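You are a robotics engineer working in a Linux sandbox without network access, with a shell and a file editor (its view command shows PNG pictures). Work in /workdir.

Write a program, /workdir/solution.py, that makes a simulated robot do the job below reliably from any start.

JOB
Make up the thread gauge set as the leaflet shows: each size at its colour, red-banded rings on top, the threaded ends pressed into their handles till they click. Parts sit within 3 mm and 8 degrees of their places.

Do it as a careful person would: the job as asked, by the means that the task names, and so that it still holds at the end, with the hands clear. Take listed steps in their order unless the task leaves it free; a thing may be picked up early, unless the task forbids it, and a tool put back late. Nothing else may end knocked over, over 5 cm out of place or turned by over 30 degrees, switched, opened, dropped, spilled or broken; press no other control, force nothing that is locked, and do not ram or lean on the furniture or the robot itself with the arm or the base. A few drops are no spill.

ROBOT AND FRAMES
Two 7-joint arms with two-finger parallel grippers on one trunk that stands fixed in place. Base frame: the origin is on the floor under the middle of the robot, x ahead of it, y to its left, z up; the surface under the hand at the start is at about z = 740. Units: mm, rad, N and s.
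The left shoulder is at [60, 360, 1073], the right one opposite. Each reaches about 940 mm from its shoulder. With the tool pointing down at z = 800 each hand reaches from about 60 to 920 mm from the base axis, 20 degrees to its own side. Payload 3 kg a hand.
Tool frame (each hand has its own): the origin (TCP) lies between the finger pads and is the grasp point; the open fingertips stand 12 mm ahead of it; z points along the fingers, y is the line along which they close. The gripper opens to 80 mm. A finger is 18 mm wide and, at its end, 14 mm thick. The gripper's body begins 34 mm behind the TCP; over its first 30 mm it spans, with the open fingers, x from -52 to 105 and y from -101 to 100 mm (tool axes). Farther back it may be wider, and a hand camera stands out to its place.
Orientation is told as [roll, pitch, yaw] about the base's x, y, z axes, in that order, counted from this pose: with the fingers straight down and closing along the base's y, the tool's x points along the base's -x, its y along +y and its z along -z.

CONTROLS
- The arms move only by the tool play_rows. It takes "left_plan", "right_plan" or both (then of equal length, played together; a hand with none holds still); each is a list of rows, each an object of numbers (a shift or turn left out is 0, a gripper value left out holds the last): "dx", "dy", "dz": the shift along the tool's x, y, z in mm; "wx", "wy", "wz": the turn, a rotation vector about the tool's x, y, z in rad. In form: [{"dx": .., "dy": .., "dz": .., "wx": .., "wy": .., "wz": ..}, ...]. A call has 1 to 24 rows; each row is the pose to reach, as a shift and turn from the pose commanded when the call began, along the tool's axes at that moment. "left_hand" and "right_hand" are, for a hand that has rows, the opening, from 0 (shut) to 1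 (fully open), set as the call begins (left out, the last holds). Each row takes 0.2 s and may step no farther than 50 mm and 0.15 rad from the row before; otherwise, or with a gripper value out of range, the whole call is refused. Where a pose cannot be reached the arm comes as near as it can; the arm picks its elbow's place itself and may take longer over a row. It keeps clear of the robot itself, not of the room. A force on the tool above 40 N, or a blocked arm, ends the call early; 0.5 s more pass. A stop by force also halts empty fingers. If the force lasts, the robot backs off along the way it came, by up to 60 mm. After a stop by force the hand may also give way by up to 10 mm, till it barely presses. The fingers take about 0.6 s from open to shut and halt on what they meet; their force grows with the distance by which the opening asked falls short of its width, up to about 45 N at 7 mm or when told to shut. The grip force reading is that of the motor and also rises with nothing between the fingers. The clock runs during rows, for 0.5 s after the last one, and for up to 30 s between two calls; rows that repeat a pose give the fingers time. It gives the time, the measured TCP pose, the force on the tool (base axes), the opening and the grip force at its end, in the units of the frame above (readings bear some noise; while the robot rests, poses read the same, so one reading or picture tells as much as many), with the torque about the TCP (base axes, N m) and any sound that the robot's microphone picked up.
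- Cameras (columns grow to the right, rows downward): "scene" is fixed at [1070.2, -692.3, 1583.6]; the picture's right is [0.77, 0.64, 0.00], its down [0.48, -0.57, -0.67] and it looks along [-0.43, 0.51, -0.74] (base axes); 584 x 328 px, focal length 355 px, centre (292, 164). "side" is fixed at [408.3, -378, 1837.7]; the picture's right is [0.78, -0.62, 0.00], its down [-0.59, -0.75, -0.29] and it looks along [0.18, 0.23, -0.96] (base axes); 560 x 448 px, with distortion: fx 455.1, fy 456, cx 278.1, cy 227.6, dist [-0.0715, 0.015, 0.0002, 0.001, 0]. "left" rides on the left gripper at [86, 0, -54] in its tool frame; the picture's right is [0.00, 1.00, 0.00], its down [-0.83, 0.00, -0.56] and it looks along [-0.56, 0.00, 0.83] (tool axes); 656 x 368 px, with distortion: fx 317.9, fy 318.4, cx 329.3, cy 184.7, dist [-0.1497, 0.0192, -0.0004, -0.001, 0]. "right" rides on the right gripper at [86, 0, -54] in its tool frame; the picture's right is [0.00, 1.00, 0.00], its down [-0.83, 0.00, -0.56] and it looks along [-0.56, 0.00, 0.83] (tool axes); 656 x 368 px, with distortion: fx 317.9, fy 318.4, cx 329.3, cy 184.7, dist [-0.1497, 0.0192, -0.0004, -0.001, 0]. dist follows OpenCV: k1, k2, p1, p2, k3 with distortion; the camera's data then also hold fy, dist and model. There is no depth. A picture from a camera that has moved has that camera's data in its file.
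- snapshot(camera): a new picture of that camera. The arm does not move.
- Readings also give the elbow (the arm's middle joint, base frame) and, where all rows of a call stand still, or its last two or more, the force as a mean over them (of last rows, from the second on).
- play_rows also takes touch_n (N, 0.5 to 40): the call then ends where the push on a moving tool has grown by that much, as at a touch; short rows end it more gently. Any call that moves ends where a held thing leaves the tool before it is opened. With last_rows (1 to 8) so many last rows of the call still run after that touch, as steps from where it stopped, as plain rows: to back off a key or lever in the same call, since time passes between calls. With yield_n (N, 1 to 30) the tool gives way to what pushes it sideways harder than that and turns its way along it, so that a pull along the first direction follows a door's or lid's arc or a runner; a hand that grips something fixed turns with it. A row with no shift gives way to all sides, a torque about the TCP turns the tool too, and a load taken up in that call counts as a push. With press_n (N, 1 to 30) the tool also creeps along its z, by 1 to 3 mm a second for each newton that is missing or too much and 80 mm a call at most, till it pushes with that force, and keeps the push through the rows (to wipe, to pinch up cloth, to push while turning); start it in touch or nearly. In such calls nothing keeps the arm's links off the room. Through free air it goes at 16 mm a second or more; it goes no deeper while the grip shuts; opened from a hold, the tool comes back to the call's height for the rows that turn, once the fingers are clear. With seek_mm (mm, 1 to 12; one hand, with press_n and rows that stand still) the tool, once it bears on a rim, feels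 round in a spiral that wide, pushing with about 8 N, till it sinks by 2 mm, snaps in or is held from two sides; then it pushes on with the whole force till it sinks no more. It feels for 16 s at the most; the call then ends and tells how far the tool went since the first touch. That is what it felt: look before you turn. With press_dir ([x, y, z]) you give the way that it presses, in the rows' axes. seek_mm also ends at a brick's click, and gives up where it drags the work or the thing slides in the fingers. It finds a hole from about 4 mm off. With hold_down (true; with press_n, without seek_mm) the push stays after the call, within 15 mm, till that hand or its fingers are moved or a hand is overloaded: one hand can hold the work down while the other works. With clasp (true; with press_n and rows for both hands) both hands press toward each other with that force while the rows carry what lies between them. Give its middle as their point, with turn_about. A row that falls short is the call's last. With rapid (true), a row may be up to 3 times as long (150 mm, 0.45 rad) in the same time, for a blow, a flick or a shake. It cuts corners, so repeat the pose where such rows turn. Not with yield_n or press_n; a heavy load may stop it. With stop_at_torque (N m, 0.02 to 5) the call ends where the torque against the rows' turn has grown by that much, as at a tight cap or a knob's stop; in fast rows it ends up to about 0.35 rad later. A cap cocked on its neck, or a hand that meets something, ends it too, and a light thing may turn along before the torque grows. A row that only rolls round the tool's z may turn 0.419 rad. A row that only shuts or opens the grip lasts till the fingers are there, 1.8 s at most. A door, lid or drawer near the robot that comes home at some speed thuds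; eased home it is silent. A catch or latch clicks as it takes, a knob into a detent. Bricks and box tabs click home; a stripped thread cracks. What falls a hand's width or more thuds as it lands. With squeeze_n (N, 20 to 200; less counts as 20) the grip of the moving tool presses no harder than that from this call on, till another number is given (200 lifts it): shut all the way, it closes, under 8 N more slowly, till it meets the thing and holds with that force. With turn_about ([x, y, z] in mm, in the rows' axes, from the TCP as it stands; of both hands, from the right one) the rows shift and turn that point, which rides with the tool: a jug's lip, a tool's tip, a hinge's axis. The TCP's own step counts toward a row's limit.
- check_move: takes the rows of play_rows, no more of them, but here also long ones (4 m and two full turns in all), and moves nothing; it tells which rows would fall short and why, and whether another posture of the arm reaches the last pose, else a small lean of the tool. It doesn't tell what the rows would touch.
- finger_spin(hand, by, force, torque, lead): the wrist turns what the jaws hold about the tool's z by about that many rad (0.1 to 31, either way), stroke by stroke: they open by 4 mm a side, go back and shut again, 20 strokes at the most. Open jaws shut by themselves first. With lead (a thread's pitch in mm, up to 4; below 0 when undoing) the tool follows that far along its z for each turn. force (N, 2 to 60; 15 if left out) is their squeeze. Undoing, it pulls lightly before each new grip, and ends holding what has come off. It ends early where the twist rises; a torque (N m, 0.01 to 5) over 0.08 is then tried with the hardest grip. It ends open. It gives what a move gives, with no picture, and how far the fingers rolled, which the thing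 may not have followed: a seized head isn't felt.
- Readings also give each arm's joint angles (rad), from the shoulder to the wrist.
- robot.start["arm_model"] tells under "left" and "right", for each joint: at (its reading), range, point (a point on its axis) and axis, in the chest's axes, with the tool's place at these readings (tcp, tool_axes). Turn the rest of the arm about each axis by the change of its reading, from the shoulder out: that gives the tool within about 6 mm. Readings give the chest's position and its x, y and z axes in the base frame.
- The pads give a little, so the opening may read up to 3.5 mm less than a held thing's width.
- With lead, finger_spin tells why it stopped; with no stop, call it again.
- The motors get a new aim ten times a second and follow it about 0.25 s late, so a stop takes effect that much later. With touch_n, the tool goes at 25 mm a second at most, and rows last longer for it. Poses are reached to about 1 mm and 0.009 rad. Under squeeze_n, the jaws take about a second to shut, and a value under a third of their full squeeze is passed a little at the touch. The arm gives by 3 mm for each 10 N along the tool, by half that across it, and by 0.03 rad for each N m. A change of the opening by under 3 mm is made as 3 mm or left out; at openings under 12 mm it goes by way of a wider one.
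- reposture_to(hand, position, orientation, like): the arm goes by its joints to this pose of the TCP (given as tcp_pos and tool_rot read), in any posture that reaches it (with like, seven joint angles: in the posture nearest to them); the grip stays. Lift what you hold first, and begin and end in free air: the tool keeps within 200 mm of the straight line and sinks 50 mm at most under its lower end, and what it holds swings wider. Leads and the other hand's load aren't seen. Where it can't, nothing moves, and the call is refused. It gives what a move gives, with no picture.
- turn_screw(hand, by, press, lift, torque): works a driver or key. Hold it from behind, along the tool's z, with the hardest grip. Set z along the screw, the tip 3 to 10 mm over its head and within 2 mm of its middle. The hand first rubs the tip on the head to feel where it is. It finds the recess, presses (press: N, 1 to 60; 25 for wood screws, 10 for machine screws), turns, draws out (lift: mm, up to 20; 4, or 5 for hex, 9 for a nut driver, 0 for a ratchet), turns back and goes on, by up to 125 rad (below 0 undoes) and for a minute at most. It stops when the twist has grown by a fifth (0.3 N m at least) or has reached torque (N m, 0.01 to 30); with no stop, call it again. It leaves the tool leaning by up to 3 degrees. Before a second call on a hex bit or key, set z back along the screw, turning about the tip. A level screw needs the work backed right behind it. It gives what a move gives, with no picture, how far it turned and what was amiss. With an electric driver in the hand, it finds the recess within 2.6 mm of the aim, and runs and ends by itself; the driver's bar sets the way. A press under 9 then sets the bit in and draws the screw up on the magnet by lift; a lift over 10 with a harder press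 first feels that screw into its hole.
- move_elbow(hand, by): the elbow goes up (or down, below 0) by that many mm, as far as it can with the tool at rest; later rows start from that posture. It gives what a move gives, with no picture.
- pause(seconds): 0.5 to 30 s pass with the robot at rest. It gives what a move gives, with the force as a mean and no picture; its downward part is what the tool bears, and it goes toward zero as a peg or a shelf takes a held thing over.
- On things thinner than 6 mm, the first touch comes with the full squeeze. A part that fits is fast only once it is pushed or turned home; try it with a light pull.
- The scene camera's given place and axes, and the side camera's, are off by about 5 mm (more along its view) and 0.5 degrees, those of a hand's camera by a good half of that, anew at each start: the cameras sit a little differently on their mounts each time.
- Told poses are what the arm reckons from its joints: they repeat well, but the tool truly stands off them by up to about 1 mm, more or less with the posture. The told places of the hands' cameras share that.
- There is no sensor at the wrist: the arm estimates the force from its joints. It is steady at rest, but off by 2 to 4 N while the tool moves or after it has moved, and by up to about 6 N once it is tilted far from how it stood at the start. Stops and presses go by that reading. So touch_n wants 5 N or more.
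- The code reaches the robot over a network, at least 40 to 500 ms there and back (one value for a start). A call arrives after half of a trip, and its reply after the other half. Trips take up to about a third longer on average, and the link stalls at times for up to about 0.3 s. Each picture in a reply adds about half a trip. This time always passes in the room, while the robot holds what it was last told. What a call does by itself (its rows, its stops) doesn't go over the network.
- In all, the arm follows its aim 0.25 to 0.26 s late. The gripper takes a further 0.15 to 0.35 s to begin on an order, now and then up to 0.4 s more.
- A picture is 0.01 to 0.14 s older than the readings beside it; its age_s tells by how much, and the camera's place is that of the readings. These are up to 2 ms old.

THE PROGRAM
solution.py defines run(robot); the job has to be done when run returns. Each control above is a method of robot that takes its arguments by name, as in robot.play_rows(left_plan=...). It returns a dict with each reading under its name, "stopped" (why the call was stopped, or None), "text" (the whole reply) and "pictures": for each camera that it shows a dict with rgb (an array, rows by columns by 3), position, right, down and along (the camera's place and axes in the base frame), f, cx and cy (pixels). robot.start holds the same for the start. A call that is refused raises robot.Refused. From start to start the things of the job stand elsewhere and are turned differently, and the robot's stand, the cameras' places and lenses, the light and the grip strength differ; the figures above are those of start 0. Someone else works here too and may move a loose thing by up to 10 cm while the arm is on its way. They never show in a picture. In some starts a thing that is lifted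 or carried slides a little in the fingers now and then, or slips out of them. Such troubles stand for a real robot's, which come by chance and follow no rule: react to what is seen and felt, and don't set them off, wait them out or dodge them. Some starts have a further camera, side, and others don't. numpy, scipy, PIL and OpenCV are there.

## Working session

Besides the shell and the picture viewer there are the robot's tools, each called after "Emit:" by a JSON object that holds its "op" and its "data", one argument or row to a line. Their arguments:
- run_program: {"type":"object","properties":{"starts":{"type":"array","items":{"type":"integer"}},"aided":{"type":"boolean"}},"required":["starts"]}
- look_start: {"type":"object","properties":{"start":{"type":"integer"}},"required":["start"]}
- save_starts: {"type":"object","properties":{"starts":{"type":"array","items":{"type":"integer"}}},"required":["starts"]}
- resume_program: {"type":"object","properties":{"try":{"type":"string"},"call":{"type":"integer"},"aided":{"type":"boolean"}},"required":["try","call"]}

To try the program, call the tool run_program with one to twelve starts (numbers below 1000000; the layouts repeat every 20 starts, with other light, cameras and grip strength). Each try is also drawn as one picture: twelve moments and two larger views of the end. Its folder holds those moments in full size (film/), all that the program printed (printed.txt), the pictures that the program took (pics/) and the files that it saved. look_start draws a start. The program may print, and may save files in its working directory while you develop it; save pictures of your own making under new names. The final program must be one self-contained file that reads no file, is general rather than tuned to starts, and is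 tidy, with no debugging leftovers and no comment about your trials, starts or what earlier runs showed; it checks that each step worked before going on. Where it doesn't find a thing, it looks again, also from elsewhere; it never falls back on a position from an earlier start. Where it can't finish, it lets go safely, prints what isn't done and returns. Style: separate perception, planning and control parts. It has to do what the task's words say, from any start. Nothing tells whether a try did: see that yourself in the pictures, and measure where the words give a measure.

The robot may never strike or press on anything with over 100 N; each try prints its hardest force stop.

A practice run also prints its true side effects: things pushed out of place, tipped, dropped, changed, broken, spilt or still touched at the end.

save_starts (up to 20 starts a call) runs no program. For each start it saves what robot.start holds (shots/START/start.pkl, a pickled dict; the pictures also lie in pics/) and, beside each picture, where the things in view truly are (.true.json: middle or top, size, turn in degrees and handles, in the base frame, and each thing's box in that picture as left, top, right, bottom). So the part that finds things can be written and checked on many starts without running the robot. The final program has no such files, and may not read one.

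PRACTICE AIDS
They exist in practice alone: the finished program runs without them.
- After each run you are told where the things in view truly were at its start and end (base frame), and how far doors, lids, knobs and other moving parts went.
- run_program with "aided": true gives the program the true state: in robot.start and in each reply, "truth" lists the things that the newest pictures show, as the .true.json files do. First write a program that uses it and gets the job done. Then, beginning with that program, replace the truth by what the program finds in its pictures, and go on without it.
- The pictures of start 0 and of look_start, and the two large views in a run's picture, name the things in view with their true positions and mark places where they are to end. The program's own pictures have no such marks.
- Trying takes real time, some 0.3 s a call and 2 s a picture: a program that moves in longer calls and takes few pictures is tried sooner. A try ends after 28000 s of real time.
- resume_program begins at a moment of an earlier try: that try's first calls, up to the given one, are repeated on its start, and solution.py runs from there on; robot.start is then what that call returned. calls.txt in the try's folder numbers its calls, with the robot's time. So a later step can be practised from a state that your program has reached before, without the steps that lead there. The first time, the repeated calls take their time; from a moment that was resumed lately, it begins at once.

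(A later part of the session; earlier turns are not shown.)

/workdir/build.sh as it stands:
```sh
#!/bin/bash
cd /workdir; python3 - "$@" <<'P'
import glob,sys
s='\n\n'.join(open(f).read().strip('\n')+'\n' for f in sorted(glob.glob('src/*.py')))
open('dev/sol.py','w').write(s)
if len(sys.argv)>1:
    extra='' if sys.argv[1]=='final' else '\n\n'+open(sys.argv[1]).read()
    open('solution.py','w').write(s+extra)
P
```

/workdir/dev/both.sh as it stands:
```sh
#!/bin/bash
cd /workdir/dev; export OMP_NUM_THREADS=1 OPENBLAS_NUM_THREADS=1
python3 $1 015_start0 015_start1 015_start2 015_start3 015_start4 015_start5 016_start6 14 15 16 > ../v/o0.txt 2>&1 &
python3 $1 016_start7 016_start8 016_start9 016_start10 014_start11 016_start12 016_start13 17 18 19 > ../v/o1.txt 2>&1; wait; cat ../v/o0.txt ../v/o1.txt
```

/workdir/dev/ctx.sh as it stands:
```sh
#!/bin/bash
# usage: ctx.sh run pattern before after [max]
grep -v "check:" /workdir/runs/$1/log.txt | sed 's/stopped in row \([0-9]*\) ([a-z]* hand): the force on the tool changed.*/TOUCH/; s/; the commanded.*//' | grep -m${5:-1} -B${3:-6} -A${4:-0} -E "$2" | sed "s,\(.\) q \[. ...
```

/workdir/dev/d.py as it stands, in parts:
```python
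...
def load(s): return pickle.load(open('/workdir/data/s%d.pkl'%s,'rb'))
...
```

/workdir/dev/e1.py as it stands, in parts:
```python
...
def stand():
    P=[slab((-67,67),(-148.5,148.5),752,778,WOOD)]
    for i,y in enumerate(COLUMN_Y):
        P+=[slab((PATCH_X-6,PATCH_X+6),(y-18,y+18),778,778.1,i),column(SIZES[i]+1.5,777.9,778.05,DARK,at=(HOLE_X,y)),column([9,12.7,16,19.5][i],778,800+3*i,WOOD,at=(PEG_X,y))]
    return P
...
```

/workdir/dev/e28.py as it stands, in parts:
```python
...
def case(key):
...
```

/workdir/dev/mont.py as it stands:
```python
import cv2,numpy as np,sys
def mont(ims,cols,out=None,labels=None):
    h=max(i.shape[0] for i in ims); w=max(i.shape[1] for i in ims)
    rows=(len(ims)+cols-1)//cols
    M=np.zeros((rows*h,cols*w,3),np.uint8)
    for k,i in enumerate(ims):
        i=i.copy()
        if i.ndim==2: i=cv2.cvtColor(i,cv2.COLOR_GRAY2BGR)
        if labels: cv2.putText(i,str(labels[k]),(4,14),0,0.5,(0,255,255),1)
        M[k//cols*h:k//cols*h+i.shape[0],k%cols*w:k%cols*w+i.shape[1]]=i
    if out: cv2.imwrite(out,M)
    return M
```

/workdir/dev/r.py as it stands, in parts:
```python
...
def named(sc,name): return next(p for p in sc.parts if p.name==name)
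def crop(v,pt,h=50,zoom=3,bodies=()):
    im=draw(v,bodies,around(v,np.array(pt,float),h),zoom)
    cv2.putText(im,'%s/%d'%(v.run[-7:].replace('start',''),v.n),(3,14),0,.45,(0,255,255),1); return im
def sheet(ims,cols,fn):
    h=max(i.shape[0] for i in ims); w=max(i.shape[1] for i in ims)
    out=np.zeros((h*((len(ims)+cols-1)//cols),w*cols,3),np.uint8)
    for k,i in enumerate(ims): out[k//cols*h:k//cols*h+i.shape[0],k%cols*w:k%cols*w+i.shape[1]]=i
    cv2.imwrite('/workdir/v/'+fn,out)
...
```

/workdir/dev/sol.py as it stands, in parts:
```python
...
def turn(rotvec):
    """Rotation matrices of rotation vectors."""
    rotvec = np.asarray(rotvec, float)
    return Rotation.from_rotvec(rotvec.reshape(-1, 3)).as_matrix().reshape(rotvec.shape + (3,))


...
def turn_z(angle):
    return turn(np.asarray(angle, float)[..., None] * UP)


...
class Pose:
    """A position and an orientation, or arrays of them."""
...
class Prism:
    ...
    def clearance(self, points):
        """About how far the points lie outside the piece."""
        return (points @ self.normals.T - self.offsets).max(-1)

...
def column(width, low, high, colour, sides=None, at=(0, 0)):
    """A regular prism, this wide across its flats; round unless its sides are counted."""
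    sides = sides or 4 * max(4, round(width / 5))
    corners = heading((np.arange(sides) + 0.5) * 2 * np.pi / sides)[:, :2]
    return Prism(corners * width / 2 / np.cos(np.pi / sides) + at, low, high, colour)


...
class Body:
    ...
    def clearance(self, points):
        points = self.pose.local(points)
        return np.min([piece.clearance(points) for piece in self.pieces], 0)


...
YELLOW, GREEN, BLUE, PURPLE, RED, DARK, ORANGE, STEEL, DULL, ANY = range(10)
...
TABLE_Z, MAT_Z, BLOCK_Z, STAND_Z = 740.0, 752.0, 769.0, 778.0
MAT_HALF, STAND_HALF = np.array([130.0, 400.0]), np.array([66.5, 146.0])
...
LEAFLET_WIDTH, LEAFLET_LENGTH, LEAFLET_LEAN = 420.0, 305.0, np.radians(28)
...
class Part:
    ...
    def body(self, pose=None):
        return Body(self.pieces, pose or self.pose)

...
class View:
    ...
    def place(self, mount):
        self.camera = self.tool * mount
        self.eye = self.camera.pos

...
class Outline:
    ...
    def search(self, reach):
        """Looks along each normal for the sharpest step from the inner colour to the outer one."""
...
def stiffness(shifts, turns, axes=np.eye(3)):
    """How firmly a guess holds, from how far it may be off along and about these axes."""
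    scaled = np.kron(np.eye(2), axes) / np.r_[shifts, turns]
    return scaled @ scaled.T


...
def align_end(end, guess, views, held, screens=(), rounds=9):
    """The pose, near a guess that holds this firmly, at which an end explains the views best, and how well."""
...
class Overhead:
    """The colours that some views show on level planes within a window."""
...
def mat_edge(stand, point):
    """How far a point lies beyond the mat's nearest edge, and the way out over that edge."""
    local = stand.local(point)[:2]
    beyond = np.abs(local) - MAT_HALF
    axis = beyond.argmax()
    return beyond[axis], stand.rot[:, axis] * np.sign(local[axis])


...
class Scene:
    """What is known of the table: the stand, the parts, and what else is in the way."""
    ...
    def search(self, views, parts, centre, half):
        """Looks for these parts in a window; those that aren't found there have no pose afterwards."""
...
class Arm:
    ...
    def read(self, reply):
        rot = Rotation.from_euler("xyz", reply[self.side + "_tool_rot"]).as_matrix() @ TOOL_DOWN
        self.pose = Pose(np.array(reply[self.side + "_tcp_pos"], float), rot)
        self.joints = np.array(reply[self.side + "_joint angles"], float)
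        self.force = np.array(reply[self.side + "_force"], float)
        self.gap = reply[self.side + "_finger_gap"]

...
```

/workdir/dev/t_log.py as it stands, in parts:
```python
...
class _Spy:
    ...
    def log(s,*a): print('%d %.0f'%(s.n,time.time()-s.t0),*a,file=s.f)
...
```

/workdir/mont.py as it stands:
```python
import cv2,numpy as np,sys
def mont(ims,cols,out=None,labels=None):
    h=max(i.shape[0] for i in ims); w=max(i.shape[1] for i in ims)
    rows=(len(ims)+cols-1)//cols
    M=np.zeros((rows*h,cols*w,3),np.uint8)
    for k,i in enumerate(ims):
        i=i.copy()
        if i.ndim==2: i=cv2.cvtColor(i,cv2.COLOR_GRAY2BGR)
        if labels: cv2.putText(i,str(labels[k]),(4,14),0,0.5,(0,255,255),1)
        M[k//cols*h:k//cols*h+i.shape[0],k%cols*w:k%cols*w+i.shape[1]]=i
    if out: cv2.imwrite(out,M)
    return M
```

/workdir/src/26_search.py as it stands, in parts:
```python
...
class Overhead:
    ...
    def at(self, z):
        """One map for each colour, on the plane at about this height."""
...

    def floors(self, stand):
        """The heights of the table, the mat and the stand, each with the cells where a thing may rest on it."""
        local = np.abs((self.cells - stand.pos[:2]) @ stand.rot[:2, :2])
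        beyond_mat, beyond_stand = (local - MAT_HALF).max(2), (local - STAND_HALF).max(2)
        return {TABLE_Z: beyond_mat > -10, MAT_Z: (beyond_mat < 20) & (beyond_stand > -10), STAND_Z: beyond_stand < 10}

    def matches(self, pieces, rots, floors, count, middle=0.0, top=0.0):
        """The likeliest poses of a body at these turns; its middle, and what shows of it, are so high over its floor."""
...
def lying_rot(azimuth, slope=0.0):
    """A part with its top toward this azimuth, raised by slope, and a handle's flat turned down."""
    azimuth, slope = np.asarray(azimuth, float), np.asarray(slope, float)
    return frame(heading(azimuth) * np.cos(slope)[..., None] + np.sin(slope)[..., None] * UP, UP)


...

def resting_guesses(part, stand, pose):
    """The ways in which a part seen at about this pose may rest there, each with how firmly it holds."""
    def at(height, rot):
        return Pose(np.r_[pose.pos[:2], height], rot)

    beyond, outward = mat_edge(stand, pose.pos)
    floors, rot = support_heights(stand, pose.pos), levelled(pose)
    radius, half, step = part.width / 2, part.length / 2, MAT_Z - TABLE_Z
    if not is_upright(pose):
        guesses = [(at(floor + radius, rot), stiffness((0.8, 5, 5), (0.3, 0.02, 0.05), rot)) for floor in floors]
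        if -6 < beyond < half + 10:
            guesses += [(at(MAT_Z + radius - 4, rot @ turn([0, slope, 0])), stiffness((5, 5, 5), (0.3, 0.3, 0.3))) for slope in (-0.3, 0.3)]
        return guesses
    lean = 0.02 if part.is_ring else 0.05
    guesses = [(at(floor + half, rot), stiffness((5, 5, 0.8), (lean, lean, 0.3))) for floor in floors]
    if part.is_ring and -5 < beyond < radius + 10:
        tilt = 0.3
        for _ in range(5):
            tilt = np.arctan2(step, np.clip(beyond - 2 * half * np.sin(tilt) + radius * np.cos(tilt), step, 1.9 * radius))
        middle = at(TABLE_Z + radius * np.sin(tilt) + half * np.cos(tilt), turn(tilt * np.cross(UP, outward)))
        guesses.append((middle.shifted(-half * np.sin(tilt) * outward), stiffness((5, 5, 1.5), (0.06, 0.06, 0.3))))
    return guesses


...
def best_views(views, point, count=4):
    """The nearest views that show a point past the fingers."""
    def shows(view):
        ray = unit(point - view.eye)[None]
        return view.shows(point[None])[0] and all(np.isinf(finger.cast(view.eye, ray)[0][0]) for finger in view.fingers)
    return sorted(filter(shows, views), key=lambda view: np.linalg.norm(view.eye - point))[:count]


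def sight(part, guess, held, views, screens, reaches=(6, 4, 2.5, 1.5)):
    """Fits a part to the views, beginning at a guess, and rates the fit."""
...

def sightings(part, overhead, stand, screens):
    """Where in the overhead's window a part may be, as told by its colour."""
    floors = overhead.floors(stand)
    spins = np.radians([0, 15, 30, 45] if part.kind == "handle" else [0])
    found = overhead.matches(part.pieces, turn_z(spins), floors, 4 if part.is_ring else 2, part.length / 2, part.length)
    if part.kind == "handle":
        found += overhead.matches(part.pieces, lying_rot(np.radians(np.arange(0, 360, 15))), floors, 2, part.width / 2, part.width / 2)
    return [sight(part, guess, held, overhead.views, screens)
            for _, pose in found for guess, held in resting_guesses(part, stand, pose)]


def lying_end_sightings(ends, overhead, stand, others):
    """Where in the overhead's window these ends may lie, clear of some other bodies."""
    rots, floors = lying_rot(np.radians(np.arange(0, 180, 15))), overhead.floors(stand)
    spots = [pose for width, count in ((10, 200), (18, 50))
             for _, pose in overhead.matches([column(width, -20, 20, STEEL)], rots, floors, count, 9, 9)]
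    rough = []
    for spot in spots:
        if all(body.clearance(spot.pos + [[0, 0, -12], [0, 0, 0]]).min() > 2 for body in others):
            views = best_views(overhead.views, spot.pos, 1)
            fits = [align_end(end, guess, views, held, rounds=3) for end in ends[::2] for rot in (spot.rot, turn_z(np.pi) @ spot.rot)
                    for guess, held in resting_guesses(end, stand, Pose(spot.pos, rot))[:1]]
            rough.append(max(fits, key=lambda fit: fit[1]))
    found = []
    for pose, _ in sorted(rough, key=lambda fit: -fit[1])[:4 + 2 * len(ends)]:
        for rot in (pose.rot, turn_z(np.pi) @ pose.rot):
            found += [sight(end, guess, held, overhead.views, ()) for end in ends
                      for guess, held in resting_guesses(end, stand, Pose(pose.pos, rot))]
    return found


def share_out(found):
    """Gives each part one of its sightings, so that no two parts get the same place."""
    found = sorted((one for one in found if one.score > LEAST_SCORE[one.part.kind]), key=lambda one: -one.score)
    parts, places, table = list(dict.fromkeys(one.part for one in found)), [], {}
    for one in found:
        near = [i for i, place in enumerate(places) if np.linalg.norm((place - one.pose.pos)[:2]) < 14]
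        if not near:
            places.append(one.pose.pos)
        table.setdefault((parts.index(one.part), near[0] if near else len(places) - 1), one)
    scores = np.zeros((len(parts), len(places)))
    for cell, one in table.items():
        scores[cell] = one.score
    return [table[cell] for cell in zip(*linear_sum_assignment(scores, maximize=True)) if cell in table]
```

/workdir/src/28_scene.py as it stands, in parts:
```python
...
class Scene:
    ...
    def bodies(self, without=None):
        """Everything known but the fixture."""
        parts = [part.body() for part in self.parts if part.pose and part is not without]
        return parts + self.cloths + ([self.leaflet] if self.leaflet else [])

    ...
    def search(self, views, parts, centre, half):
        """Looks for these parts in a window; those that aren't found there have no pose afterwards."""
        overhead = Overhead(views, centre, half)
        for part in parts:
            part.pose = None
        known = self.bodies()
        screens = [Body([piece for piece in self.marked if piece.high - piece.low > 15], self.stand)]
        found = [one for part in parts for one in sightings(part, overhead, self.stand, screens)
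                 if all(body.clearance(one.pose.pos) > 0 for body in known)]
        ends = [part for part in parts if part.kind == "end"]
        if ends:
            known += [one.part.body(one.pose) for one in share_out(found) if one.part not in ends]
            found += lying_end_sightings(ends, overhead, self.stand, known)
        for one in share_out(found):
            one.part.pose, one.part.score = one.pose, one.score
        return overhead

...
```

View /workdir/v/a.png

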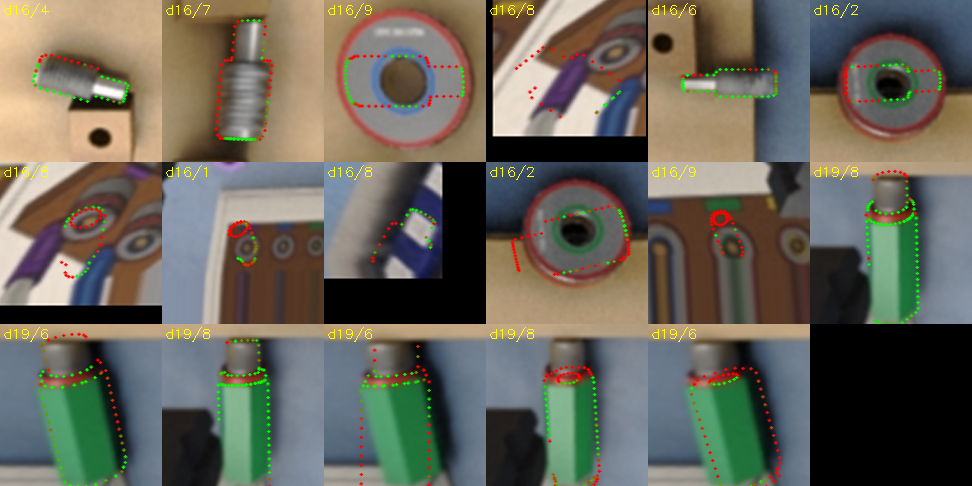

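```bash
cd /workdir && python3 - <<'P'
s=open('src/26_search.py').read()
s=s.replace('''    def floors(self, stand):
        """The heights of the table, the mat and the stand, each with the cells where a thing may rest on it."""
        local = np.abs((self.cells - stand.pos[:2]) @ stand.rot[:2, :2])
        beyond_mat, beyond_stand = (local - MAT_HALF).max(2), (local - STAND_HALF).max(2)
        return {TABLE_Z: beyond_mat > -10, MAT_Z''','''    def floors(self, stand, leaflet):
        """The heights of the table, the mat and the stand, each with the cells where a thing may be seen on it."""
        local = np.abs((self.cells - stand.pos[:2]) @ stand.rot[:2, :2])
        beyond_mat, beyond_stand = (local - MAT_HALF).max(2), (local - STAND_HALF).max(2)
        table = beyond_mat > -10
        if leaflet:
            behind, aside, _ = np.moveaxis((self.cells - leaflet.pose.pos[:2]) @ leaflet.pose.rot[:2], -1, 0)
            table &= (behind < 5) | (np.abs(aside) > LEAFLET_WIDTH / 2 + behind)
        return {TABLE_Z: table, MAT_Z''')
s=s.replace('''def sightings(part, overhead, stand, screens):
    """Where in the overhead's window a part may be, as told by its colour."""
    floors = overhead.floors(stand)
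''','''def sightings(part, overhead, floors, stand, screens):
    """Where in the overhead's window a part may be, as told by its colour."""
''')
a=s.index('def lying_end_sightings('); b=s.index('    found = []\n    for pose, _ in sorted(rough')
s=s[:a]+'''def lying_end_sightings(ends, overhead, floors, stand, others):
    """Where in the overhead's window these ends may lie, clear of some other bodies."""
    rots, rough = lying_rot(np.radians(np.arange(0, 180, 15))), []
    for end in ends:
        radius = end.width / 2
        for _, spot in overhead.matches([column(0.8 * end.width, -20, 20, STEEL)], rots, floors, 1500 // end.size, radius, radius):
            views = best_views(overhead.views, spot.pos, 1)
            if all(body.clearance(spot.pos + [[0, 0, -radius], [0, 0, 0]]).min() > 2 for body in others):
                fits = [align_end(end, Pose(spot.pos, rot), views, lying_stiffness(rot), rounds=3) for rot in (spot.rot, turn_z(np.pi) @ spot.rot)]
                rough.append(max(fits, key=lambda fit: fit[1]))
    places = []
    for pose, _ in sorted(rough, key=lambda fit: -fit[1]):
        if all(np.linalg.norm(pose.pos - place.pos) > 6 for place in places):
            places.append(pose)
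    return [sight(end, guess, held, overhead.views, ()) for pose in places[:4 + len(ends)] for rot in (pose.rot, turn_z(np.pi) @ pose.rot)
            for end in ends for guess, held in resting_guesses(end, stand, Pose(pose.pos, rot))]


'''+s[s.index('def share_out'):]
s=s.replace('''        guesses = [(at(floor + radius, rot), stiffness((0.8, 5, 5), (0.3, 0.02, 0.05), rot)) for floor in floors]
        if -6 < beyond < half + 10:
            guesses += [(at(MAT_Z + radius - 4, rot @ turn([0, slope, 0])), stiffness((5, 5, 5), (0.3, 0.3, 0.3))) for slope in (-0.3, 0.3)]
''','''        guesses = [(at(floor + radius, rot), lying_stiffness(rot)) for floor in floors]
        if -6 < beyond < half * abs(rot[:, 2] @ outward) + 8:
            sloping = rot @ turn([0, -0.3 * np.sign(rot[:, 2] @ outward), 0])
            guesses.append((at(MAT_Z + radius - 4, sloping), stiffness((5, 5, 5), (0.3, 0.15, 0.3), rot)))
''')
s=s.replace('''def resting_guesses(''','''def lying_stiffness(rot):
    return stiffness((0.8, 5, 5), (0.3, 0.02, 0.05), rot)


def resting_guesses(''')
open('src/26_search.py','w').write(s)
s=open('src/28_scene.py').read()
s=s.replace('''        found = [one for part in parts for one in sightings(part, overhead, self.stand, screens)''','''        floors = overhead.floors(self.stand, self.leaflet)
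        found = [one for part in parts for one in sightings(part, overhead, floors, self.stand, screens)''').replace("lying_end_sightings(ends, overhead, self.stand, known)","lying_end_sightings(ends, overhead, floors, self.stand, known)")
open('src/28_scene.py','w').write(s)
P
./build.sh; cd dev; python3 -c "
from d import *
r=lying_rot(0.); print(r, (r@turn([0,.3,0]))[:,2])"; cd ..; dev/both.sh e28.py
```

```text
[[-0.  0.  1.]
 [ 0. -1.  0.]
 [ 1.  0.  0.]] [0.96 0.   0.3 ]
015_start0 29s [0.78, 0.9, 0.89, 1.04] []
015_start1 32s [0.89, 0.87, 0.84, 1.06] ['M16 handle 0.36 [-0.6 -0.4  0.8] t0/0']
015_start2 28s [0.94, 1.12, 0.81, 0.88] []
015_start3 28s [0.93, 0.98, 0.96, 1.24] []
015_start4 33s [0.75, 0.88, 0.93, 0.92] []
015_start5 27s [0.88, 0.97, 0.88, 0.96] []
016_start6 26s [0.97, 0.7, 0.78, 1.17] []
14 24s [0.96, 0.99, 0.92, 1.13] []
15 24s [0.81, 0.87, 0.88, 1.14] []
16 28s [0.68, 0.86, 0.87, 0.81] ['M16 handle 0.34 [ 1.  -1.3 -9.4] t89/69']
016_start7 29s [0.91, 0.95, 0.87, 0.95] []
016_start8 30s [0.94, 0.86, 0.9, 1.0] []
016_start9 30s [0.93, 0.85, 0.91, 1.04] []
016_start10 30s [0.77, 0.83, 1.26, 1.27] []
014_start11 31s [0.92, 1.07, 1.26, 0.98] []
016_start12 28s [1.06, 0.89, 1.35, 1.01] []
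016_start13 27s [0.83, 1.0, 0.93, 0.98] []
17 26s [0.78, 0.87, 0.85, 0.99] []
18 24s [0.87, 0.98, 0.83, 1.14] []
19 28s [1.03, 0.82, 1.32, 1.05] []
```

```bash
cd /workdir/dev && cat > e30.py <<'P'
from e28 import *
ims=[]
V,T,st=case(16); S=Scene(); S.stand=st; p=named(S,'M16 handle'); c=np.array(T[p.name]['centre']); print(T[p.name],mat_edge(st,c),st.local(c))
O=Overhead(V,c,np.array([100,100])); F=sightings(p,O,O.floors(st,None),st,[])
for f in sorted(F,key=lambda f:-f.score)[:3]: print('  %.2f'%f.score,f.pose.pos-c,f.pose.rot[:,2]); ims+=[crop(v,c,65,1.8,[p.body(f.pose)]) for v in best_views(V,c,2)]
sheet(ims,4,'a.png')
P
python3 e30.py
```

```text
{'name': 'green plug gauge handle', 'centre': [777.0, -6.0, 760.0], 'size': [21.0, 24.0, 75.0], 'yaw': -100.0, 'tilt': 69, 'foot_top_z': [732.0, 788.0]} (np.float64(36.35979367863584), array([ 1., -0., -0.])) [166.36 129.13 760.06]
  0.35 [ 0.99 -2.27 -9.35] [ 1.   -0.05  0.01]
  0.18 [ 0.52 -1.2  -0.48] [ 0.97  0.   -0.24]
  0.18 [-18.34 -19.11  17.64] [0.04 0.02 1.  ]
```

View /workdir/v/a.png

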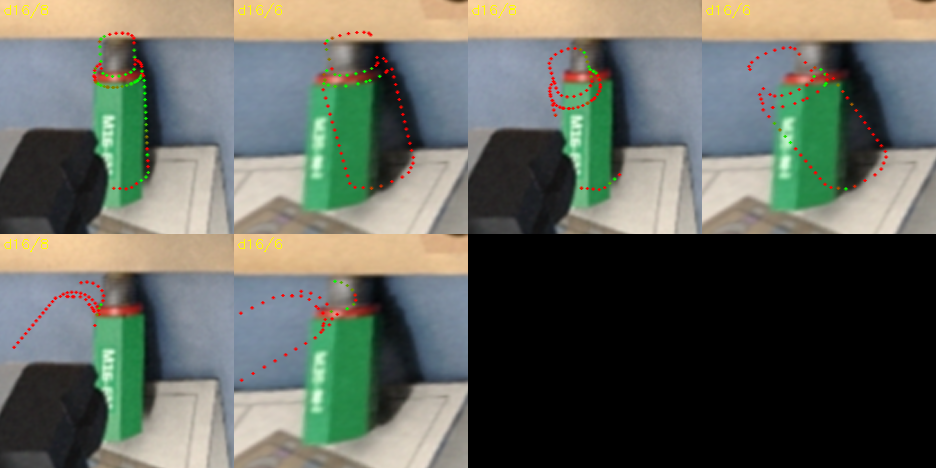

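```bash
cd /workdir && python3 - <<'P'
import re,glob,collections,numpy as np
for f in sorted(glob.glob('runs/01[456]*/log.txt')):
    out=[]
    for l in open(f):
        m=re.search(r'== (M\d+ [-a-z ]+) clock',l)
        if m: name=m[1]
        m=re.search(r'plan (\w+) (\w+) c\S+ b(\S+)',l)
        if m: b=m[3]
        m=re.search(r'^(\d+).*sight_in shift \[(.*?)\] rot \[(.*?)\] err \[(.*?)\] t(\d+)/(\d+)',l)
        if m:
            s,r,e=[np.array(m[k].split(),float) for k in (2,3,4)]
            if np.linalg.norm(s)>2.5 or np.abs(r).max()>3 or np.linalg.norm(e)>2.6 or abs(int(m[5])-int(m[6]))>2: out.append('   %s %s b%s s%s r%s e%s t%s/%s'%(m[1],name,b,s,r,e,m[5],m[6]))
    print(f[5:16]); print('\n'.join(out[:7]))
P
```

```text
014_start11
   96 M24 go ring b0 s[ 1.7  0.9 -1.8] r[ 0.1 -0.2  0. ] e[ 0.9 -2.3  0.5] t0/1
   291 M24 end b68 s[0. 0. 0.] r[0. 0. 0.] e[-1.3 -1.6  1.6] t0/2
015_start0/

015_start1/
   406 M16 end b-45 s[0. 0. 0.] r[0. 0. 0.] e[-0.7 -0.2 -1.8] t0/179
   414 M16 end b-45 s[0. 0. 0.] r[0. 0. 0.] e[-1.  -0.5 -3.9] t0/177
015_start2/

015_start3/
   397 M12 end b82 s[0. 0. 0.] r[0. 0. 0.] e[-0.1 -0.2  2.9] t0/0
   486 M24 end b0 s[0. 0. 0.] r[0. 0. 0.] e[ 0.5 -0.9  1.1] t0/3
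015_start4/
   97 M16 go ring b-12 s[0. 0. 0.] r[0. 0. 0.] e[1.  0.7 3. ] t1/1
   271 M12 handle b0 s[-0.5 -1.2  0.6] r[-0.2 -0.8 -0.2] e[ 2.5 -1.3 -2.3] t1/1
   302 M16 handle b0 s[-0.6 -1.4  1.2] r[ 0.1 -0.2 -0.2] e[ 2.7 -0.7 -1.6] t0/2
015_start5/
   37 M12 go ring b0 s[-0.5 -0.1 -0.8] r[ 0.1 -0.4  0. ] e[ 3.7 -0.1  1.7] t0/1
   147 M24 no-go ring b0 s[0. 0. 0.] r[0. 0. 0.] e[-0.5  0.1 10.4] t0/0
   190 M16 no-go ring b0 s[ 1.4  0.5 -1.4] r[ 0.1  0.8 -0. ] e[4.1 1.7 1.7] t1/1
   288 M16 handle b0 s[ 0.4 -0.  -1.2] r[ 0.1 -0.7 -0. ] e[ 4.6 -0.4  2.1] t1/0
   385 M16 end b75 s[0. 0. 0.] r[0. 0. 0.] e[1.2 0.9 5.2] t0/0
016_start10

016_start12
   167 M12 no-go ring b0 s[ 0.2 -0.2  3.9] r[ 0.2 -0.7  0. ] e[-0.7 -0.3  2.1] t1/1
   233 M24 handle b-52 s[0.1 0.3 0.9] r[-0.2 -3.6  0.1] e[ 0.9 -0.9 -1. ] t3/5
016_start13

016_start6/
   239 M24 handle b0 s[-0.4  1.  -0.8] r[ 0.8 -0.1  0.2] e[ 1.6 -1.9 -1.6] t1/1
   445 M16 end b-38 s[0. 0. 0.] r[0. 0. 0.] e[-0.   0.7  2.7] t0/1
016_start7/
   384 M12 end b82 s[0. 0. 0.] r[0. 0. 0.] e[0.3 0.1 2.7] t1/0
016_start8/
   33 M12 go ring b0 s[ 0.2 -0.9  0.2] r[-0.   0.4 -0. ] e[-4.1 -1.6  2.6] t0/2
   116 M16 go ring b0 s[-1.1 -0.8 -0.9] r[ 0.2 -0.   0. ] e[-1.7 -2.1  1.5] t0/1
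   176 M16 no-go ring b12 s[-2.8 -1.6  1.4] r[-0.1 -0.3 -0. ] e[-0.2 -1.8 -0.1] t0/3
   196 M12 no-go ring b0 s[0. 0. 0.] r[0. 0. 0.] e[-2.9 -0.1  1.6] t0/2
   576 M12 handle b0 s[0. 0. 0.] r[0. 0. 0.] e[-2.7 -0.5 -0.8] t0/2
   655 M16 handle b0 s[0. 0. 0.] r[0. 0. 0.] e[-3.7 -0.3 -0.4] t0/1
016_start9/
```

```bash
cd /workdir && grep -B14 -m1 "didn't get above" runs/016_start6/log.txt | cut -c1-330; grep -B8 -m1 "didn't get above" runs/016_start7/log.txt | cut -c1-330; cat runs/01[456]*/log.txt | grep -o "check:.*" | sed 's/[0-9.]\+/N/g' | cut -c1-200 | sort | uniq -c | sort -rn | head
```

```text
267 775    check: left hand would fall short: row 11, 12, 13, 14, 15, 16, 17, 18, 19, 20, 21, 22 (row 11: joint 7 at its end (1 is at the shoulder); short by 9.0 mm and 1.012 rad; another posture of the arm reaches the last pose)
268 776    check: left hand would fall short: row 9, 10, 11, 12, 13, 14 (row 9: the arm would meet the robot's body; short by 49.0 mm and 0.087 rad; another posture of the arm reaches the last pose)
269 777    check: left hand would fall short: row 9, 10, 11, 12, 13, 14, 15, 16, 17 (row 9: the arm would meet the robot's body; short by 55.0 mm and 0.105 rad; another posture of the arm reaches the last pose)
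270 778    check: left hand would fall short: row 8, 9, 10, 11, 12 (row 8: the arm would meet the robot's body; short by 49.0 mm and 0.087 rad; another posture of the arm reaches the last pose)
271 779    check: left hand would fall short: row 11, 12, 13, 14, 15, 16, 17, 18, 19, 20, 21, 22 (row 11: joint 7 at its end (1 is at the shoulder); short by 13.0 mm and 1.012 rad; another posture of the arm reaches the last pose)
272 781    check: left hand would fall short: row 11, 12, 13, 14, 15, 16, 17, 18, 19, 20, 21, 22 (row 11: joint 7 at its end (1 is at the shoulder); short by 11.0 mm and 0.89 rad; another posture of the arm reaches the last pose)
273 782    check: left hand would fall short: row 9, 10, 11, 12, 13, 14 (row 9: the arm would meet the robot's body; short by 52.0 mm and 0.105 rad; another posture of the arm reaches the last pose)
274 783    check: left hand would fall short: row 10, 11, 12, 13, 14, 15, 16, 17, 18, 19, 20, 21, 22, 23, 24 (row 10: the arm would meet the robot's body; short by 119.0 mm and 0.209 rad; another posture of the arm reaches the last pose)
275 785    check: left hand would fall short: row 10, 11, 12, 13, 14, 15, 16, 17, 18, 19, 20, 21 (row 10: joint 7 at its end (1 is at the shoulder); short by 15.0 mm and 1.204 rad; another posture of the arm reaches the last pose)
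276 786    check: left hand would fall short: row 11, 12, 13, 14, 15, 16, 17, 18, 19, 20, 21 (row 11: joint 7 at its end (1 is at the shoulder); short by 11.0 mm and 0.908 rad; another posture of the arm reaches the last pose)
276 786   plan left seat c3.4 b68 o8.5 w20.0 h9 az45
277 793     play l {} [ 190.5 -272.8  830.3] F [-0.5  0.5  1.5] g 37.5   left hand out of reach, approached as far as the arm can: row 22 (row 22: the arm would meet the robot's body; short by 40.0 mm and 0.07 rad)
278 794     play l {} [ 190.6 -274.1  830.1] F [-0.1 -0.3  1.5] g 37.5   left hand out of reach, approached as far as the arm can: row 4 (row 4: the arm would meet the robot's body; short by 41.0 mm and 0.07 rad)
279 796     play l {} [ 190.7 -274.   830.1] F [ 0.1 -0.2  1.7] g 37.5   left hand out of reach, approached as far as the arm can: row 4 (row 4: the arm would meet the robot's body; short by 42.0 mm and 0.07 rad)
279 796   SETBACK the arm didn't get above it
430 1378    check: left hand would fall short: row 8, 9, 10, 11, 12, 13, 14, 15, 16, 17, 18, 19, 20, 21, 22, 23, 24 (row 8: the arm would meet the other arm; short by 30.0 mm and 1.484 rad; another posture of the arm reaches the last pose)
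431 1381    check: left hand would fall short: row 8, 9, 10, 11, 12, 13, 14, 15, 16, 17, 18, 19, 20, 21, 22, 23, 24 (row 8: the arm would meet the other arm; short by 30.0 mm and 1.484 rad; another posture of the arm reaches the last pose)
432 1383    check: left hand would fall short: row 11, 12, 13, 14, 15, 16, 17, 18, 19, 20, 21, 22, 23, 24 (row 11: the arm would meet the other arm; short by 15.0 mm and 1.553 rad; another posture of the arm reaches the last pose)
433 1386    check: left hand would fall short: row 11, 12, 13, 14, 15, 16, 17, 18, 19, 20, 21, 22, 23, 24 (row 11: the arm would meet the other arm; short by 15.0 mm and 1.553 rad; another posture of the arm reaches the last pose)
433 1386   plan left ASIDE c8.5 b180 o8.5 w45.0 h0 az-120
435 1392     play l {} [ 146.7 -232.4  869.4] F [-1.3  0.5  0. ] g 61.8   left hand out of reach, approached as far as the arm can: row 8 (row 8: the arm would meet the other arm; short by 22.0 mm and 0.105 rad)
436 1394     play l {} [ 147.2 -232.3  869.9] F [-1.3  0.6  0.1] g 61.8   left hand out of reach, approached as far as the arm can: row 4 (row 4: the arm would meet the other arm; short by 28.0 mm and 0.122 rad)
437 1395     play l {} [ 147.2 -232.3  869.8] F [-1.3  0.6  0.1] g 61.8   left hand out of reach, approached as far as the arm can: row 4 (row 4: the arm would meet the other arm; short by 28.0 mm and 0.122 rad)
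437 1395   SETBACK the arm didn't get above it
     15 check: left hand would fall short: row N, N, N, N, N (row N: joint N, N at its end (N is at the shoulder); short by N mm and N rad; another posture of the arm reaches the last pose)
     14 check: left hand would fall short: row N, N, N, N (row N: joint N, N at its end (N is at the shoulder); short by N mm and N rad; another posture of the arm reaches the last pose)
      8 check: right hand would fall short: row N, N, N, N, N (row N: joint N, N at its end (N is at the shoulder); short by N mm and N rad; another posture of the arm reaches the last pose)
      8 check: right hand would fall short: row N, N, N, N (row N: joint N, N at its end (N is at the shoulder); short by N mm and N rad; another posture of the arm reaches the last pose)
      8 check: right hand would fall short: row N, N, N, N (row N: joint N at its end (N is at the shoulder); short by N mm and N rad; another posture of the arm reaches the last pose)
      8 check: right hand would fall short: row N, N (row N: joint N, N at its end (N is at the shoulder); short by N mm and N rad; another posture of the arm reaches the last pose)
      8 check: left hand would fall short: row N, N, N, N, N, N, N, N, N, N, N, N (row N: joint N at its end (N is at the shoulder); short by N mm and N rad; another posture of the arm reaches the last pose)
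      7 check: left hand would fall short: row N, N, N, N, N, N (row N: joint N, N at its end (N is at the shoulder); short by N mm and N rad; another posture of the arm reaches the last pose)
      6 check: right hand would fall short: row N, N, N, N, N, N (row N: joint N at its end (N is at the shoulder); short by N mm and N rad; another posture of the arm reaches the last pose)
      6 check: right hand would fall short: row N (row N: joint N, N at its end (N is at the shoulder); short by N mm and N rad; another posture of the arm reaches the last pose)
```

```bash
cd /workdir && grep -h SURVEY runs/01[456]*/log.txt | cut -d'[' -f2 | sort | uniq | head -20; dev/ctx.sh 016_start6 "didn't get above" 12 9; dev/ctx.sh 016_start7 "didn't get above" 12 7; cd dev; python3 - <<'P'
from d import *
for s in range(20):
    D=load(s); C=np.array([t['centre'] for t in D['truth'].values()]); print(s,D['origin'][:2],C.min(0)[:2],C.max(0)[:2])
P
```

```text
 509.5 -135.7    0.2] 
 509.7 -135.6   -0.1] 
 557.6 -137.7    2.2] 
 557.9 -137.2    1.9] 
 557.9 -137.7    2.5] 
 558.  -136.8    1.6] 
 558.  -136.9    1.8] 
 558.  -137.3    1.9] 
 558.  -137.4    1.9] 
 558.  -137.5    2. ] 
 558.1 -136.8    1.5] 
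 558.1 -136.9    1.7] 
 558.1 -137.5    2.4] 
 558.2 -136.6    1.6] 
 558.2 -136.7    1.5] 
 558.2 -137.3    2.2] 
 558.3 -136.5    1.3] 
 558.3 -136.7    1.6] 
 558.3 -137.1    1.7] 
 558.3 -137.3    2.2] 
235 698     r {'touch_n': 8.0} [ 606.2 -342.7  818.7] F [ 0.1  0.5 -0.3] g 45.6   
237 714   picked gap 29.1
239 719   sight_in shift [-0.4  1.  -0.8] rot [ 0.8 -0.1  0.2] err [ 1.6 -1.9 -1.6] t1/1 goal [ 555.  -234.6  827.9]
242 727     r {'touch_n': 8.0} [ 555.4 -235.2  828.3] F [-0.4 -0.6 -2.2] g 29.1   
247 743   seated M24 handle True 0.68 [ 0.3 -0.1 -0.5] err [ 0.3  0.2 -0.2] t0/0 yaw -90.0
247 743 == M20 end clock 372.5
249 750   review False 0.58 err [-350.3  111.3  -12. ] t90/90
250 752   review True 0.58 err [-349.9  110.1  -12. ] t90/90
276 786   plan left seat c3.4 b68 o8.5 w20.0 h9 az45
277 793     l {} [ 190.5 -272.8  830.3] F [-0.5  0.5  1.5] g 37.5   left hand out of reach, approached as far as the arm can: row 22 (row 22: the arm 
278 794     l {} [ 190.6 -274.1  830.1] F [-0.1 -0.3  1.5] g 37.5   left hand out of reach, approached as far as the arm can: row 4 (row 4: the arm wo
279 796     l {} [ 190.7 -274.   830.1] F [ 0.1 -0.2  1.7] g 37.5   left hand out of reach, approached as far as the arm can: row 4 (row 4: the arm wo
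279 796   SETBACK the arm didn't get above it
279 796 == M16 end clock 392.4
281 803   review True 0.60 err [ 38.9 -50.3   0. ] t90/90
282 806   plan left ASIDE c7.1 b90 o8.5 w16.0 h-1 az90
284 813   review True 0.62 err [ 38.9 -43.8   0. ] t90/90
284 813   approach False 0.62 err [ 38.9 -43.8   0. ] t90/90
285 818   plan left ASIDE c7.5 b90 o8.5 w9.0 h-18 az90
287 822   review True 0.63 err [ 38.3 -44.6   0. ] t90/90
287 822   approach True 0.59 err [ 38.7 -44.7   0. ] t90/90
289 826     l {'touch_n': 8.0} [527.  190.8 765.9] F [1.3 0.1 1.5] g 26.3   
400 1308   review False 0.52 err [-213.5  -38.9  -12. ] t90/91
401 1310   review True 0.55 err [-213.2  -38.6  -12. ] t90/91
403 1313   plan right seat c2.8 b-45 o8.5 w24.0 h9 az-0
405 1320   review False 0.58 err [-315.8  -72.7  -12. ] t90/91
405 1320   SETBACK it has been moved
405 1320 == M24 end clock 568.8
406 1322   review True 0.58 err [-311.7  -72.7  -12. ] t90/91
408 1331     move r {'by': 200} [ 380.7 -471.2 1059.3] F [-1.3  1.   0.2] g 79.8   
433 1386   plan left ASIDE c8.5 b180 o8.5 w45.0 h0 az-120
435 1392     l {} [ 146.7 -232.4  869.4] F [-1.3  0.5  0. ] g 61.8   left hand out of reach, approached as far as the arm can: row 8 (row 8: the arm w
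436 1394     l {} [ 147.2 -232.3  869.9] F [-1.3  0.6  0.1] g 61.8   left hand out of reach, approached as far as the arm can: row 4 (row 4: the arm w
437 1395     l {} [ 147.2 -232.3  869.8] F [-1.3  0.6  0.1] g 61.8   left hand out of reach, approached as far as the arm can: row 4 (row 4: the arm w
437 1395   SETBACK the arm didn't get above it
437 1395 == M24 end clock 590.7
440 1403   review False 0.00 None
461 1440 SURVEY [461.6 -35.    0.3] []
464 1449   review True 0.70 err [0.1 0.3 0. ] t90/91
466 1452   plan right seat c4.1 b-45 o2.4 w24.0 h9 az-0
468 1457   review True 0.78 err [-0.4 -0.9  0. ] t90/91
468 1457   approach True 0.74 err [-0.4 -0.7  0. ] t90/91
0 [ 660. -135.] [ 517. -616.] [805. 317.]
1 [510.  15.] [ 292. -384.] [685. 364.]
2 [610. -85.] [ 450. -472.] [754. 278.]
3 [560.  15.] [ 415. -360.] [714. 443.]
4 [510. -85.] [ 326. -473.] [695. 314.]
5 [510.  15.] [ 348. -360.] [632. 391.]
6 [ 510. -135.] [ 383. -512.] [666. 253.]
7 [460. -35.] [ 282. -424.] [561. 323.]
8 [ 560. -135.] [ 395. -502.] [655. 236.]
9 [460. -85.] [ 339. -463.] [629. 296.]
10 [510.  15.] [ 344. -350.] [631. 413.]
11 [460.  15.] [ 288. -380.] [562. 401.]
12 [510.  65.] [ 373. -333.] [686. 422.]
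13 [610. -85.] [ 441. -456.] [725. 311.]
14 [510. -85.] [ 348. -450.] [654. 284.]
15 [560. -35.] [ 380. -419.] [655. 359.]
16 [ 610. -135.] [ 453. -642.] [777. 254.]
17 [ 510. -135.] [ 333. -607.] [635. 258.]
18 [ 560. -135.] [ 385. -526.] [757. 242.]
19 [560. -35.] [ 392. -400.] [728. 381.]
```

```bash
cd /workdir && cat runs/01[456]*/log.txt | grep pressed | cut -d' ' -f3- | sort | uniq -c; for r in 015_start0 015_start4 016_start9; do dev/ctx.sh $r "pressed" 5 0 3 | cut -c1-140; done; grep -h -B6 "pressed True ''" runs/01[456]*/log.txt | cut -c1-150 | head -40
```

```text
      1   pressed True ''
     50   pressed True 'snap'
264 724   seated M24 handle True 0.97 [0.6 0.5 0.2] err [1.2 1.3 0.7] t0/0 yaw 30.0
264 724   sight_in shift [0. 0. 0.] rot [0. 0. 0.] err [ 0.2 -0.2 -0.4] t0/0 goal [ 706.  -237.3  854.4]
267 745     r {'touch_n': 8.0} [ 705.7 -237.9  855.9] F [ 1.8 -1.3  3. ] g 22.8   
273 766     r {'touch_n': 8.0} [ 703.8 -233.2  886.1] F [ 1.7 -1.3  0.6] g 0.0 TOUCH
274 780     r {'press_n': 20} [ 704.  -233.4  880.6] F [-3.7 -1.1 20.4] g 0.0  snap 
275 785   pressed True 'snap'
--
301 849   sight_in shift [0. 0. 0.] rot [0. 0. 0.] err [-0.4  0.2 -0.9] t0/1 goal [ 695.6 -154.2  858.2]
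304 873     r {'touch_n': 8.0} [ 696.4 -154.5  859.8] F [-1.4  0.2  4.9] g 18.4   
305 887     r {'press_n': 9} [ 696.2 -154.3  858.7] F [0.  1.  7.5] g 18.4   
309 910     r {'touch_n': 8.0} [ 702.7 -156.5  883.5] F [1.1 0.8 1.9] g 0.0 TOUCH
310 927     r {'press_n': 20} [ 704.2 -155.8  879. ] F [-4.  -1.8 20.8] g 0.0  snap 
311 934   pressed True 'snap'
--
326 973   sight_in shift [0. 0. 0.] rot [0. 0. 0.] err [ 0.  -0.2  2.2] t0/1 goal [696.  -89.  861.8]
329 1001     l {'touch_n': 8.0} [696.3 -90.  865.9] F [ 1.5 -0.3  0. ] g 14.3 TOUCH
330 1014     l {'press_n': 9} [696.4 -89.8 865.4] F [0.5 1.  8.8] g 14.3   
336 1050     l {'touch_n': 8.0} [704.4 -88.6 881.9] F [3.3 0.7 1.4] g 0.0 TOUCH
337 1069     l {'press_n': 20} [704.4 -89.1 876.4] F [ 0.4  0.4 19.3] g 0.0  snap 
338 1077   pressed True 'snap'
326 897   sight_in shift [0. 0. 0.] rot [0. 0. 0.] err [ 0.2 -0.2  1.8] t0/0 goal [ 556.2 -185.9  858.7]
329 926     r {'touch_n': 8.0} [ 557.3 -185.6  861.7] F [ 0.3 -1.   2.8] g 22.8 TOUCH
330 942     r {'press_n': 9} [ 557.1 -185.8  861.7] F [ 1.3 -0.1  7.1] g 22.8   
336 968     r {'touch_n': 8.0} [ 553.9 -184.4  884.8] F [ 1.6 -0.9 -0.6] g 0.0 TOUCH
337 986     r {'press_n': 20} [ 554.1 -184.3  880.2] F [-2.4 -2.9 20.7] g 0.0  snap 
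338 992   pressed True 'snap'
--
363 1071   sight_in shift [0. 0. 0.] rot [0. 0. 0.] err [ 1.5  0.6 -0.4] t0/2 goal [545.6 -34.8 861.7]
366 1095     l {'touch_n': 8.0} [545.7 -36.  863.4] F [-0.6 -0.4  5.6] g 14.4   
367 1109     l {'press_n': 9} [545.5 -35.8 863. ] F [-0.3 -0.6  8.3] g 14.4   
373 1133     l {'touch_n': 8.0} [552.4 -34.3 881.4] F [-0.8  0.4 -1.5] g 0.0 TOUCH
374 1150     l {'press_n': 20} [554.  -34.5 876.3] F [-4.4  1.3 20.2] g 0.0  snap 
375 1157   pressed True 'snap'
--
408 1255   sight_in shift [0. 0. 0.] rot [0. 0. 0.] err [0.8 1.7 0.7] t0/1 goal [551.6  36.1 855.1]
411 1282     l {'touch_n': 8.0} [552.3  36.5 857.8] F [-4.5  2.9  0.5] g 10.4 TOUCH
412 1297     l {'press_n': 9} [552.2  36.6 857.4] F [-3.9  2.   7.4] g 10.4   
418 1323     l {'touch_n': 8.0} [552.6  28.9 879.7] F [-0.4 -0.2 -1.1] g 0.0 TOUCH
419 1343     l {'press_n': 20} [553.4  27.3 874.6] F [-3.6  1.4 19.8] g 0.0  snap 
420 1349   pressed True 'snap'
283 942   seated M24 handle True 0.71 [ 1.   0.6 -0. ] err [1.5 0.4 0.5] t0/0 yaw -30.0
283 942   sight_in shift [0. 0. 0.] rot [0. 0. 0.] err [ 1.1 -0.1 -0.3] t0/0 goal [ 508.1 -186.1  859.4]
286 967     r {'touch_n': 8.0} [ 507.7 -185.9  860.4] F [-0.5 -2.2  0.6] g 22.8   
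292 989     r {'touch_n': 8.0} [ 503.3 -182.9  884.1] F [ 0.1 -2.  -0.6] g 0.0 TOUCH
293 1003     r {'press_n': 20} [ 503.8 -182.6  880.4] F [-3.  -3.1 17.8] g 0.0  snap 
294 1010   pressed True 'snap'
--
324 1113   seated M20 handle True 0.51 [1.4 0.1 0.9] err [2.6 0.3 2. ] t0/0 yaw -30.0
324 1113   sight_in shift [0. 0. 0.] rot [0. 0. 0.] err [ 0.7 -0.2 -1.9] t0/0 goal [ 510.9 -105.5  858.9]
327 1141     r {'touch_n': 8.0} [ 511.8 -105.6  860. ] F [ 1.  -2.2  2.7] g 18.8   
332 1165     r {'touch_n': 8.0} [ 506.2 -105.6  884.6] F [ 2.4 -0.7 -0.8] g 0.0 TOUCH
333 1180     r {'press_n': 20} [ 506.9 -105.4  878.2] F [-3.  -5.2 20.8] g 0.0  snap 
334 1187   pressed True 'snap'
--
349 1237   sight_in shift [0. 0. 0.] rot [0. 0. 0.] err [0.7 0.8 0.6] t0/0 goal [508.  -29.4 857.2]
352 1269     l {'touch_n': 8.0} [509.1 -29.7 858.7] F [-1.4  1.6  2.4] g 14.2 TOUCH
358 1292     l {'touch_n': 8.0} [503.8 -35.4 882.4] F [0.1 0.2 0.9] g 0.0 TOUCH
359 1307     l {'press_n': 20} [504.7 -36.8 880.1] F [-2.4  2.8 20.2] g 0.0   
360 1317     l {'press_n': 30} [504.1 -36.5 876.4] F [-0.9  1.5  1. ] g 0.0 the force on the tool passed its limit at 40 N (the readings are
361 1320   pressed True 'snap'
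385 1447   seated M16 handle True 0.80 [ 0.2  0.3 -0.2] err [0.1 0.3 1.3] t1/0 yaw 30.0
385 1447   sight_in shift [0. 0. 0.] rot [0. 0. 0.] err [1.2 0.9 5.2] t0/0 goal [557.1  71.3 857.5] stand [509.9  16.    1. ] q [ 0.3  0.8 -0.1  1.6  
388 1474     play l {'touch_n': 8.0} [557.1  71.  862.3] F [-1.5  2.7 -3.8] g 14.5 stopped in row 2 (left hand): the force on the tool changed by as m
389 1484     play l {'press_n': 9} [557.2  71.1 857.3] F [-0.6  1.3  5.5] g 14.5  snap 
394 1504     play l {'touch_n': 8.0} [552.5  67.1 876.7] F [-0.4  1.1  1. ] g 0.0   
395 1523     play l {'press_n': 20} [553.3  65.4 876.1] F [-3.3  3.3 19.6] g 0.0   
396 1531   pressed True ''
```

```bash
cd /workdir && dev/ctx.sh 016_start13 "no room" 3 0 2; dev/ctx.sh 015_start1 "no room" 3 12 1; cd dev; cat e19.py; python3 - <<'P'
from d import *
print([load(s)['origin'][2] for s in range(20)])
P
```

```text
856 2686   seated M16 end True 0.89 [ 0.4 -0.  -0.7] err [-0.5 -1.  -0.3] t1/0 yaw 38.0
856 2686 == M12 end clock 1588.5
858 2690   review True 0.73 err [  3.6  -0.  -12. ] t90/91
858 2691   SETBACK there is no room to take it
--
898 2868   seated M24 end True 0.82 [-0.7 -0.   0.6] err [-0.3  0.8  1. ] t1/0 yaw -41.0
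898 2868 == M12 end clock 1673.3
901 2875   review True 0.72 err [  4.5  -0.5 -12. ] t90/91
901 2876   SETBACK there is no room to take it
375 1085   seated M24 end True 0.81 [-0.2  0.   0.8] err [-0.5 -0.6  1.6] t1/0 yaw 47.0
375 1085 == M20 end clock 612.8
377 1089   review True 0.68 err [  2.5  -0.5 -12. ] t90/89
377 1091   SETBACK there is no room to take it
377 1091 == M16 end clock 616.2
380 1098   review True 0.58 err [ 0.4 -2.1  0. ] t90/90
381 1101   plan left ASIDE c8.5 b180 o5.5 w41.0 h0 az120
383 1104   review True 0.51 err [ 0.9 -1.3  0. ] t90/90
383 1104   approach True 0.53 err [ 0.7 -1.7  0. ] t90/90
385 1107     l {'touch_n': 8.0} [364.  362.7 754.9] F [-0.1 -2.4 -0.9] g 52.0 the force on the tool passed its limit at 40 N (the readings are from af
387 1111   picked gap 40.6
389 1119     l {'touch_n': 8.0} [476.7 270.8 766.9] F [ 0.3 -2.1 -0.3] g 40.6   
393 1131   review True 0.52 err [-2.1 -1.4  0. ] t90/90
397 1136   plan left seat c3.0 b-45 o8.5 w16.0 h9 az0
399 1140   review True 0.53 err [-1.  -2.5  0. ] t90/90
399 1140   approach True 0.52 err [-1.4 -1.8  0. ] t90/90
import sys,time; sys.path.insert(0,'dev')
from d import *
cv2.setNumThreads(1)
def scene_of(s):
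    Z=pickle.load(open('v/scene%d.pkl'%s,'rb')); S=Scene(); S.stand=Pose(**Z['stand']); S.leaflet=Body(leaflet_body(ORIGIN).pieces,Pose(**Z['leaflet']))
    S.cloths=[Body([Prism(q[0]*.94,*q[1:]) for q in p],Pose(**o)) for p,o in Z['cloths']]
    D=load(s)
    for p,z in zip(S.parts,Z['parts']): p.pose=z and Pose(**z)
    if s==7: S.part('handle',1).pose=Pose(np.array(D['truth']['green plug gauge handle']['centre']),np.eye(3))
    if s==5:
        a,b=S.part('end',2),S.part('end',3); a.pose,b.pose=b.pose.shifted([0,0,-2]),a.pose.shifted([0,0,2])
    return S,[Arm(D['start'],x) for x in('left','right')]
def pitch(g): return np.degrees(np.arctan2(g.rot[2,0],-g.rot[2,2]))
if __name__=='__main__':
  for s in map(int,sys.argv[1:]):
    S,A=scene_of(s); out=[]; t=time.time()
    for kind in KINDS:
        for p in sorted([p for p in S.parts if p.kind==kind],key=lambda p:is_upright(p.pose)):
            for k in range(3):
                P=Mover(S,p).plans(A)
                if not P: out.append(p.name+' NONE'); p.pose=S.seat_of(p); break
                b=P[0]; tool=b.target*b.grasp
                if b.cost>4.5 or not b.to_seat or (b.cost>2.5 and is_upright(p.pose)): out.append('%s%d%s %s%.1f b%d o%.0f h%d'%(kind[0].upper(),p.size,'' if b.to_seat else '>',b.arm.side[0],b.cost,pitch(b.grasp),(b.opening-b.width)/2,b.grasp.pos[2])+(' a%d'%np.degrees(np.arctan2(tool.rot[1,2],tool.rot[0,2])) if b.to_seat else ' w%d'%b.width))
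                p.pose=b.target
                if b.to_seat: break
            p.placed=True
    print(s,round(time.time()-t),' | '.join(out),flush=True)
[np.float64(740.0), np.float64(740.0), np.float64(740.0), np.float64(740.0), np.float64(740.0), np.float64(740.0), np.float64(740.0), np.float64(740.0), np.float64(740.0), np.float64(740.0), np.float64(740.0), np.float64(740.0), np.float64(740.0), np.float64(740.0), np.float64(740.0), np.float64(740.0), np.float64(740.0), np.float64(740.0), np.float64(740.0), np.float64(740.0)]
```

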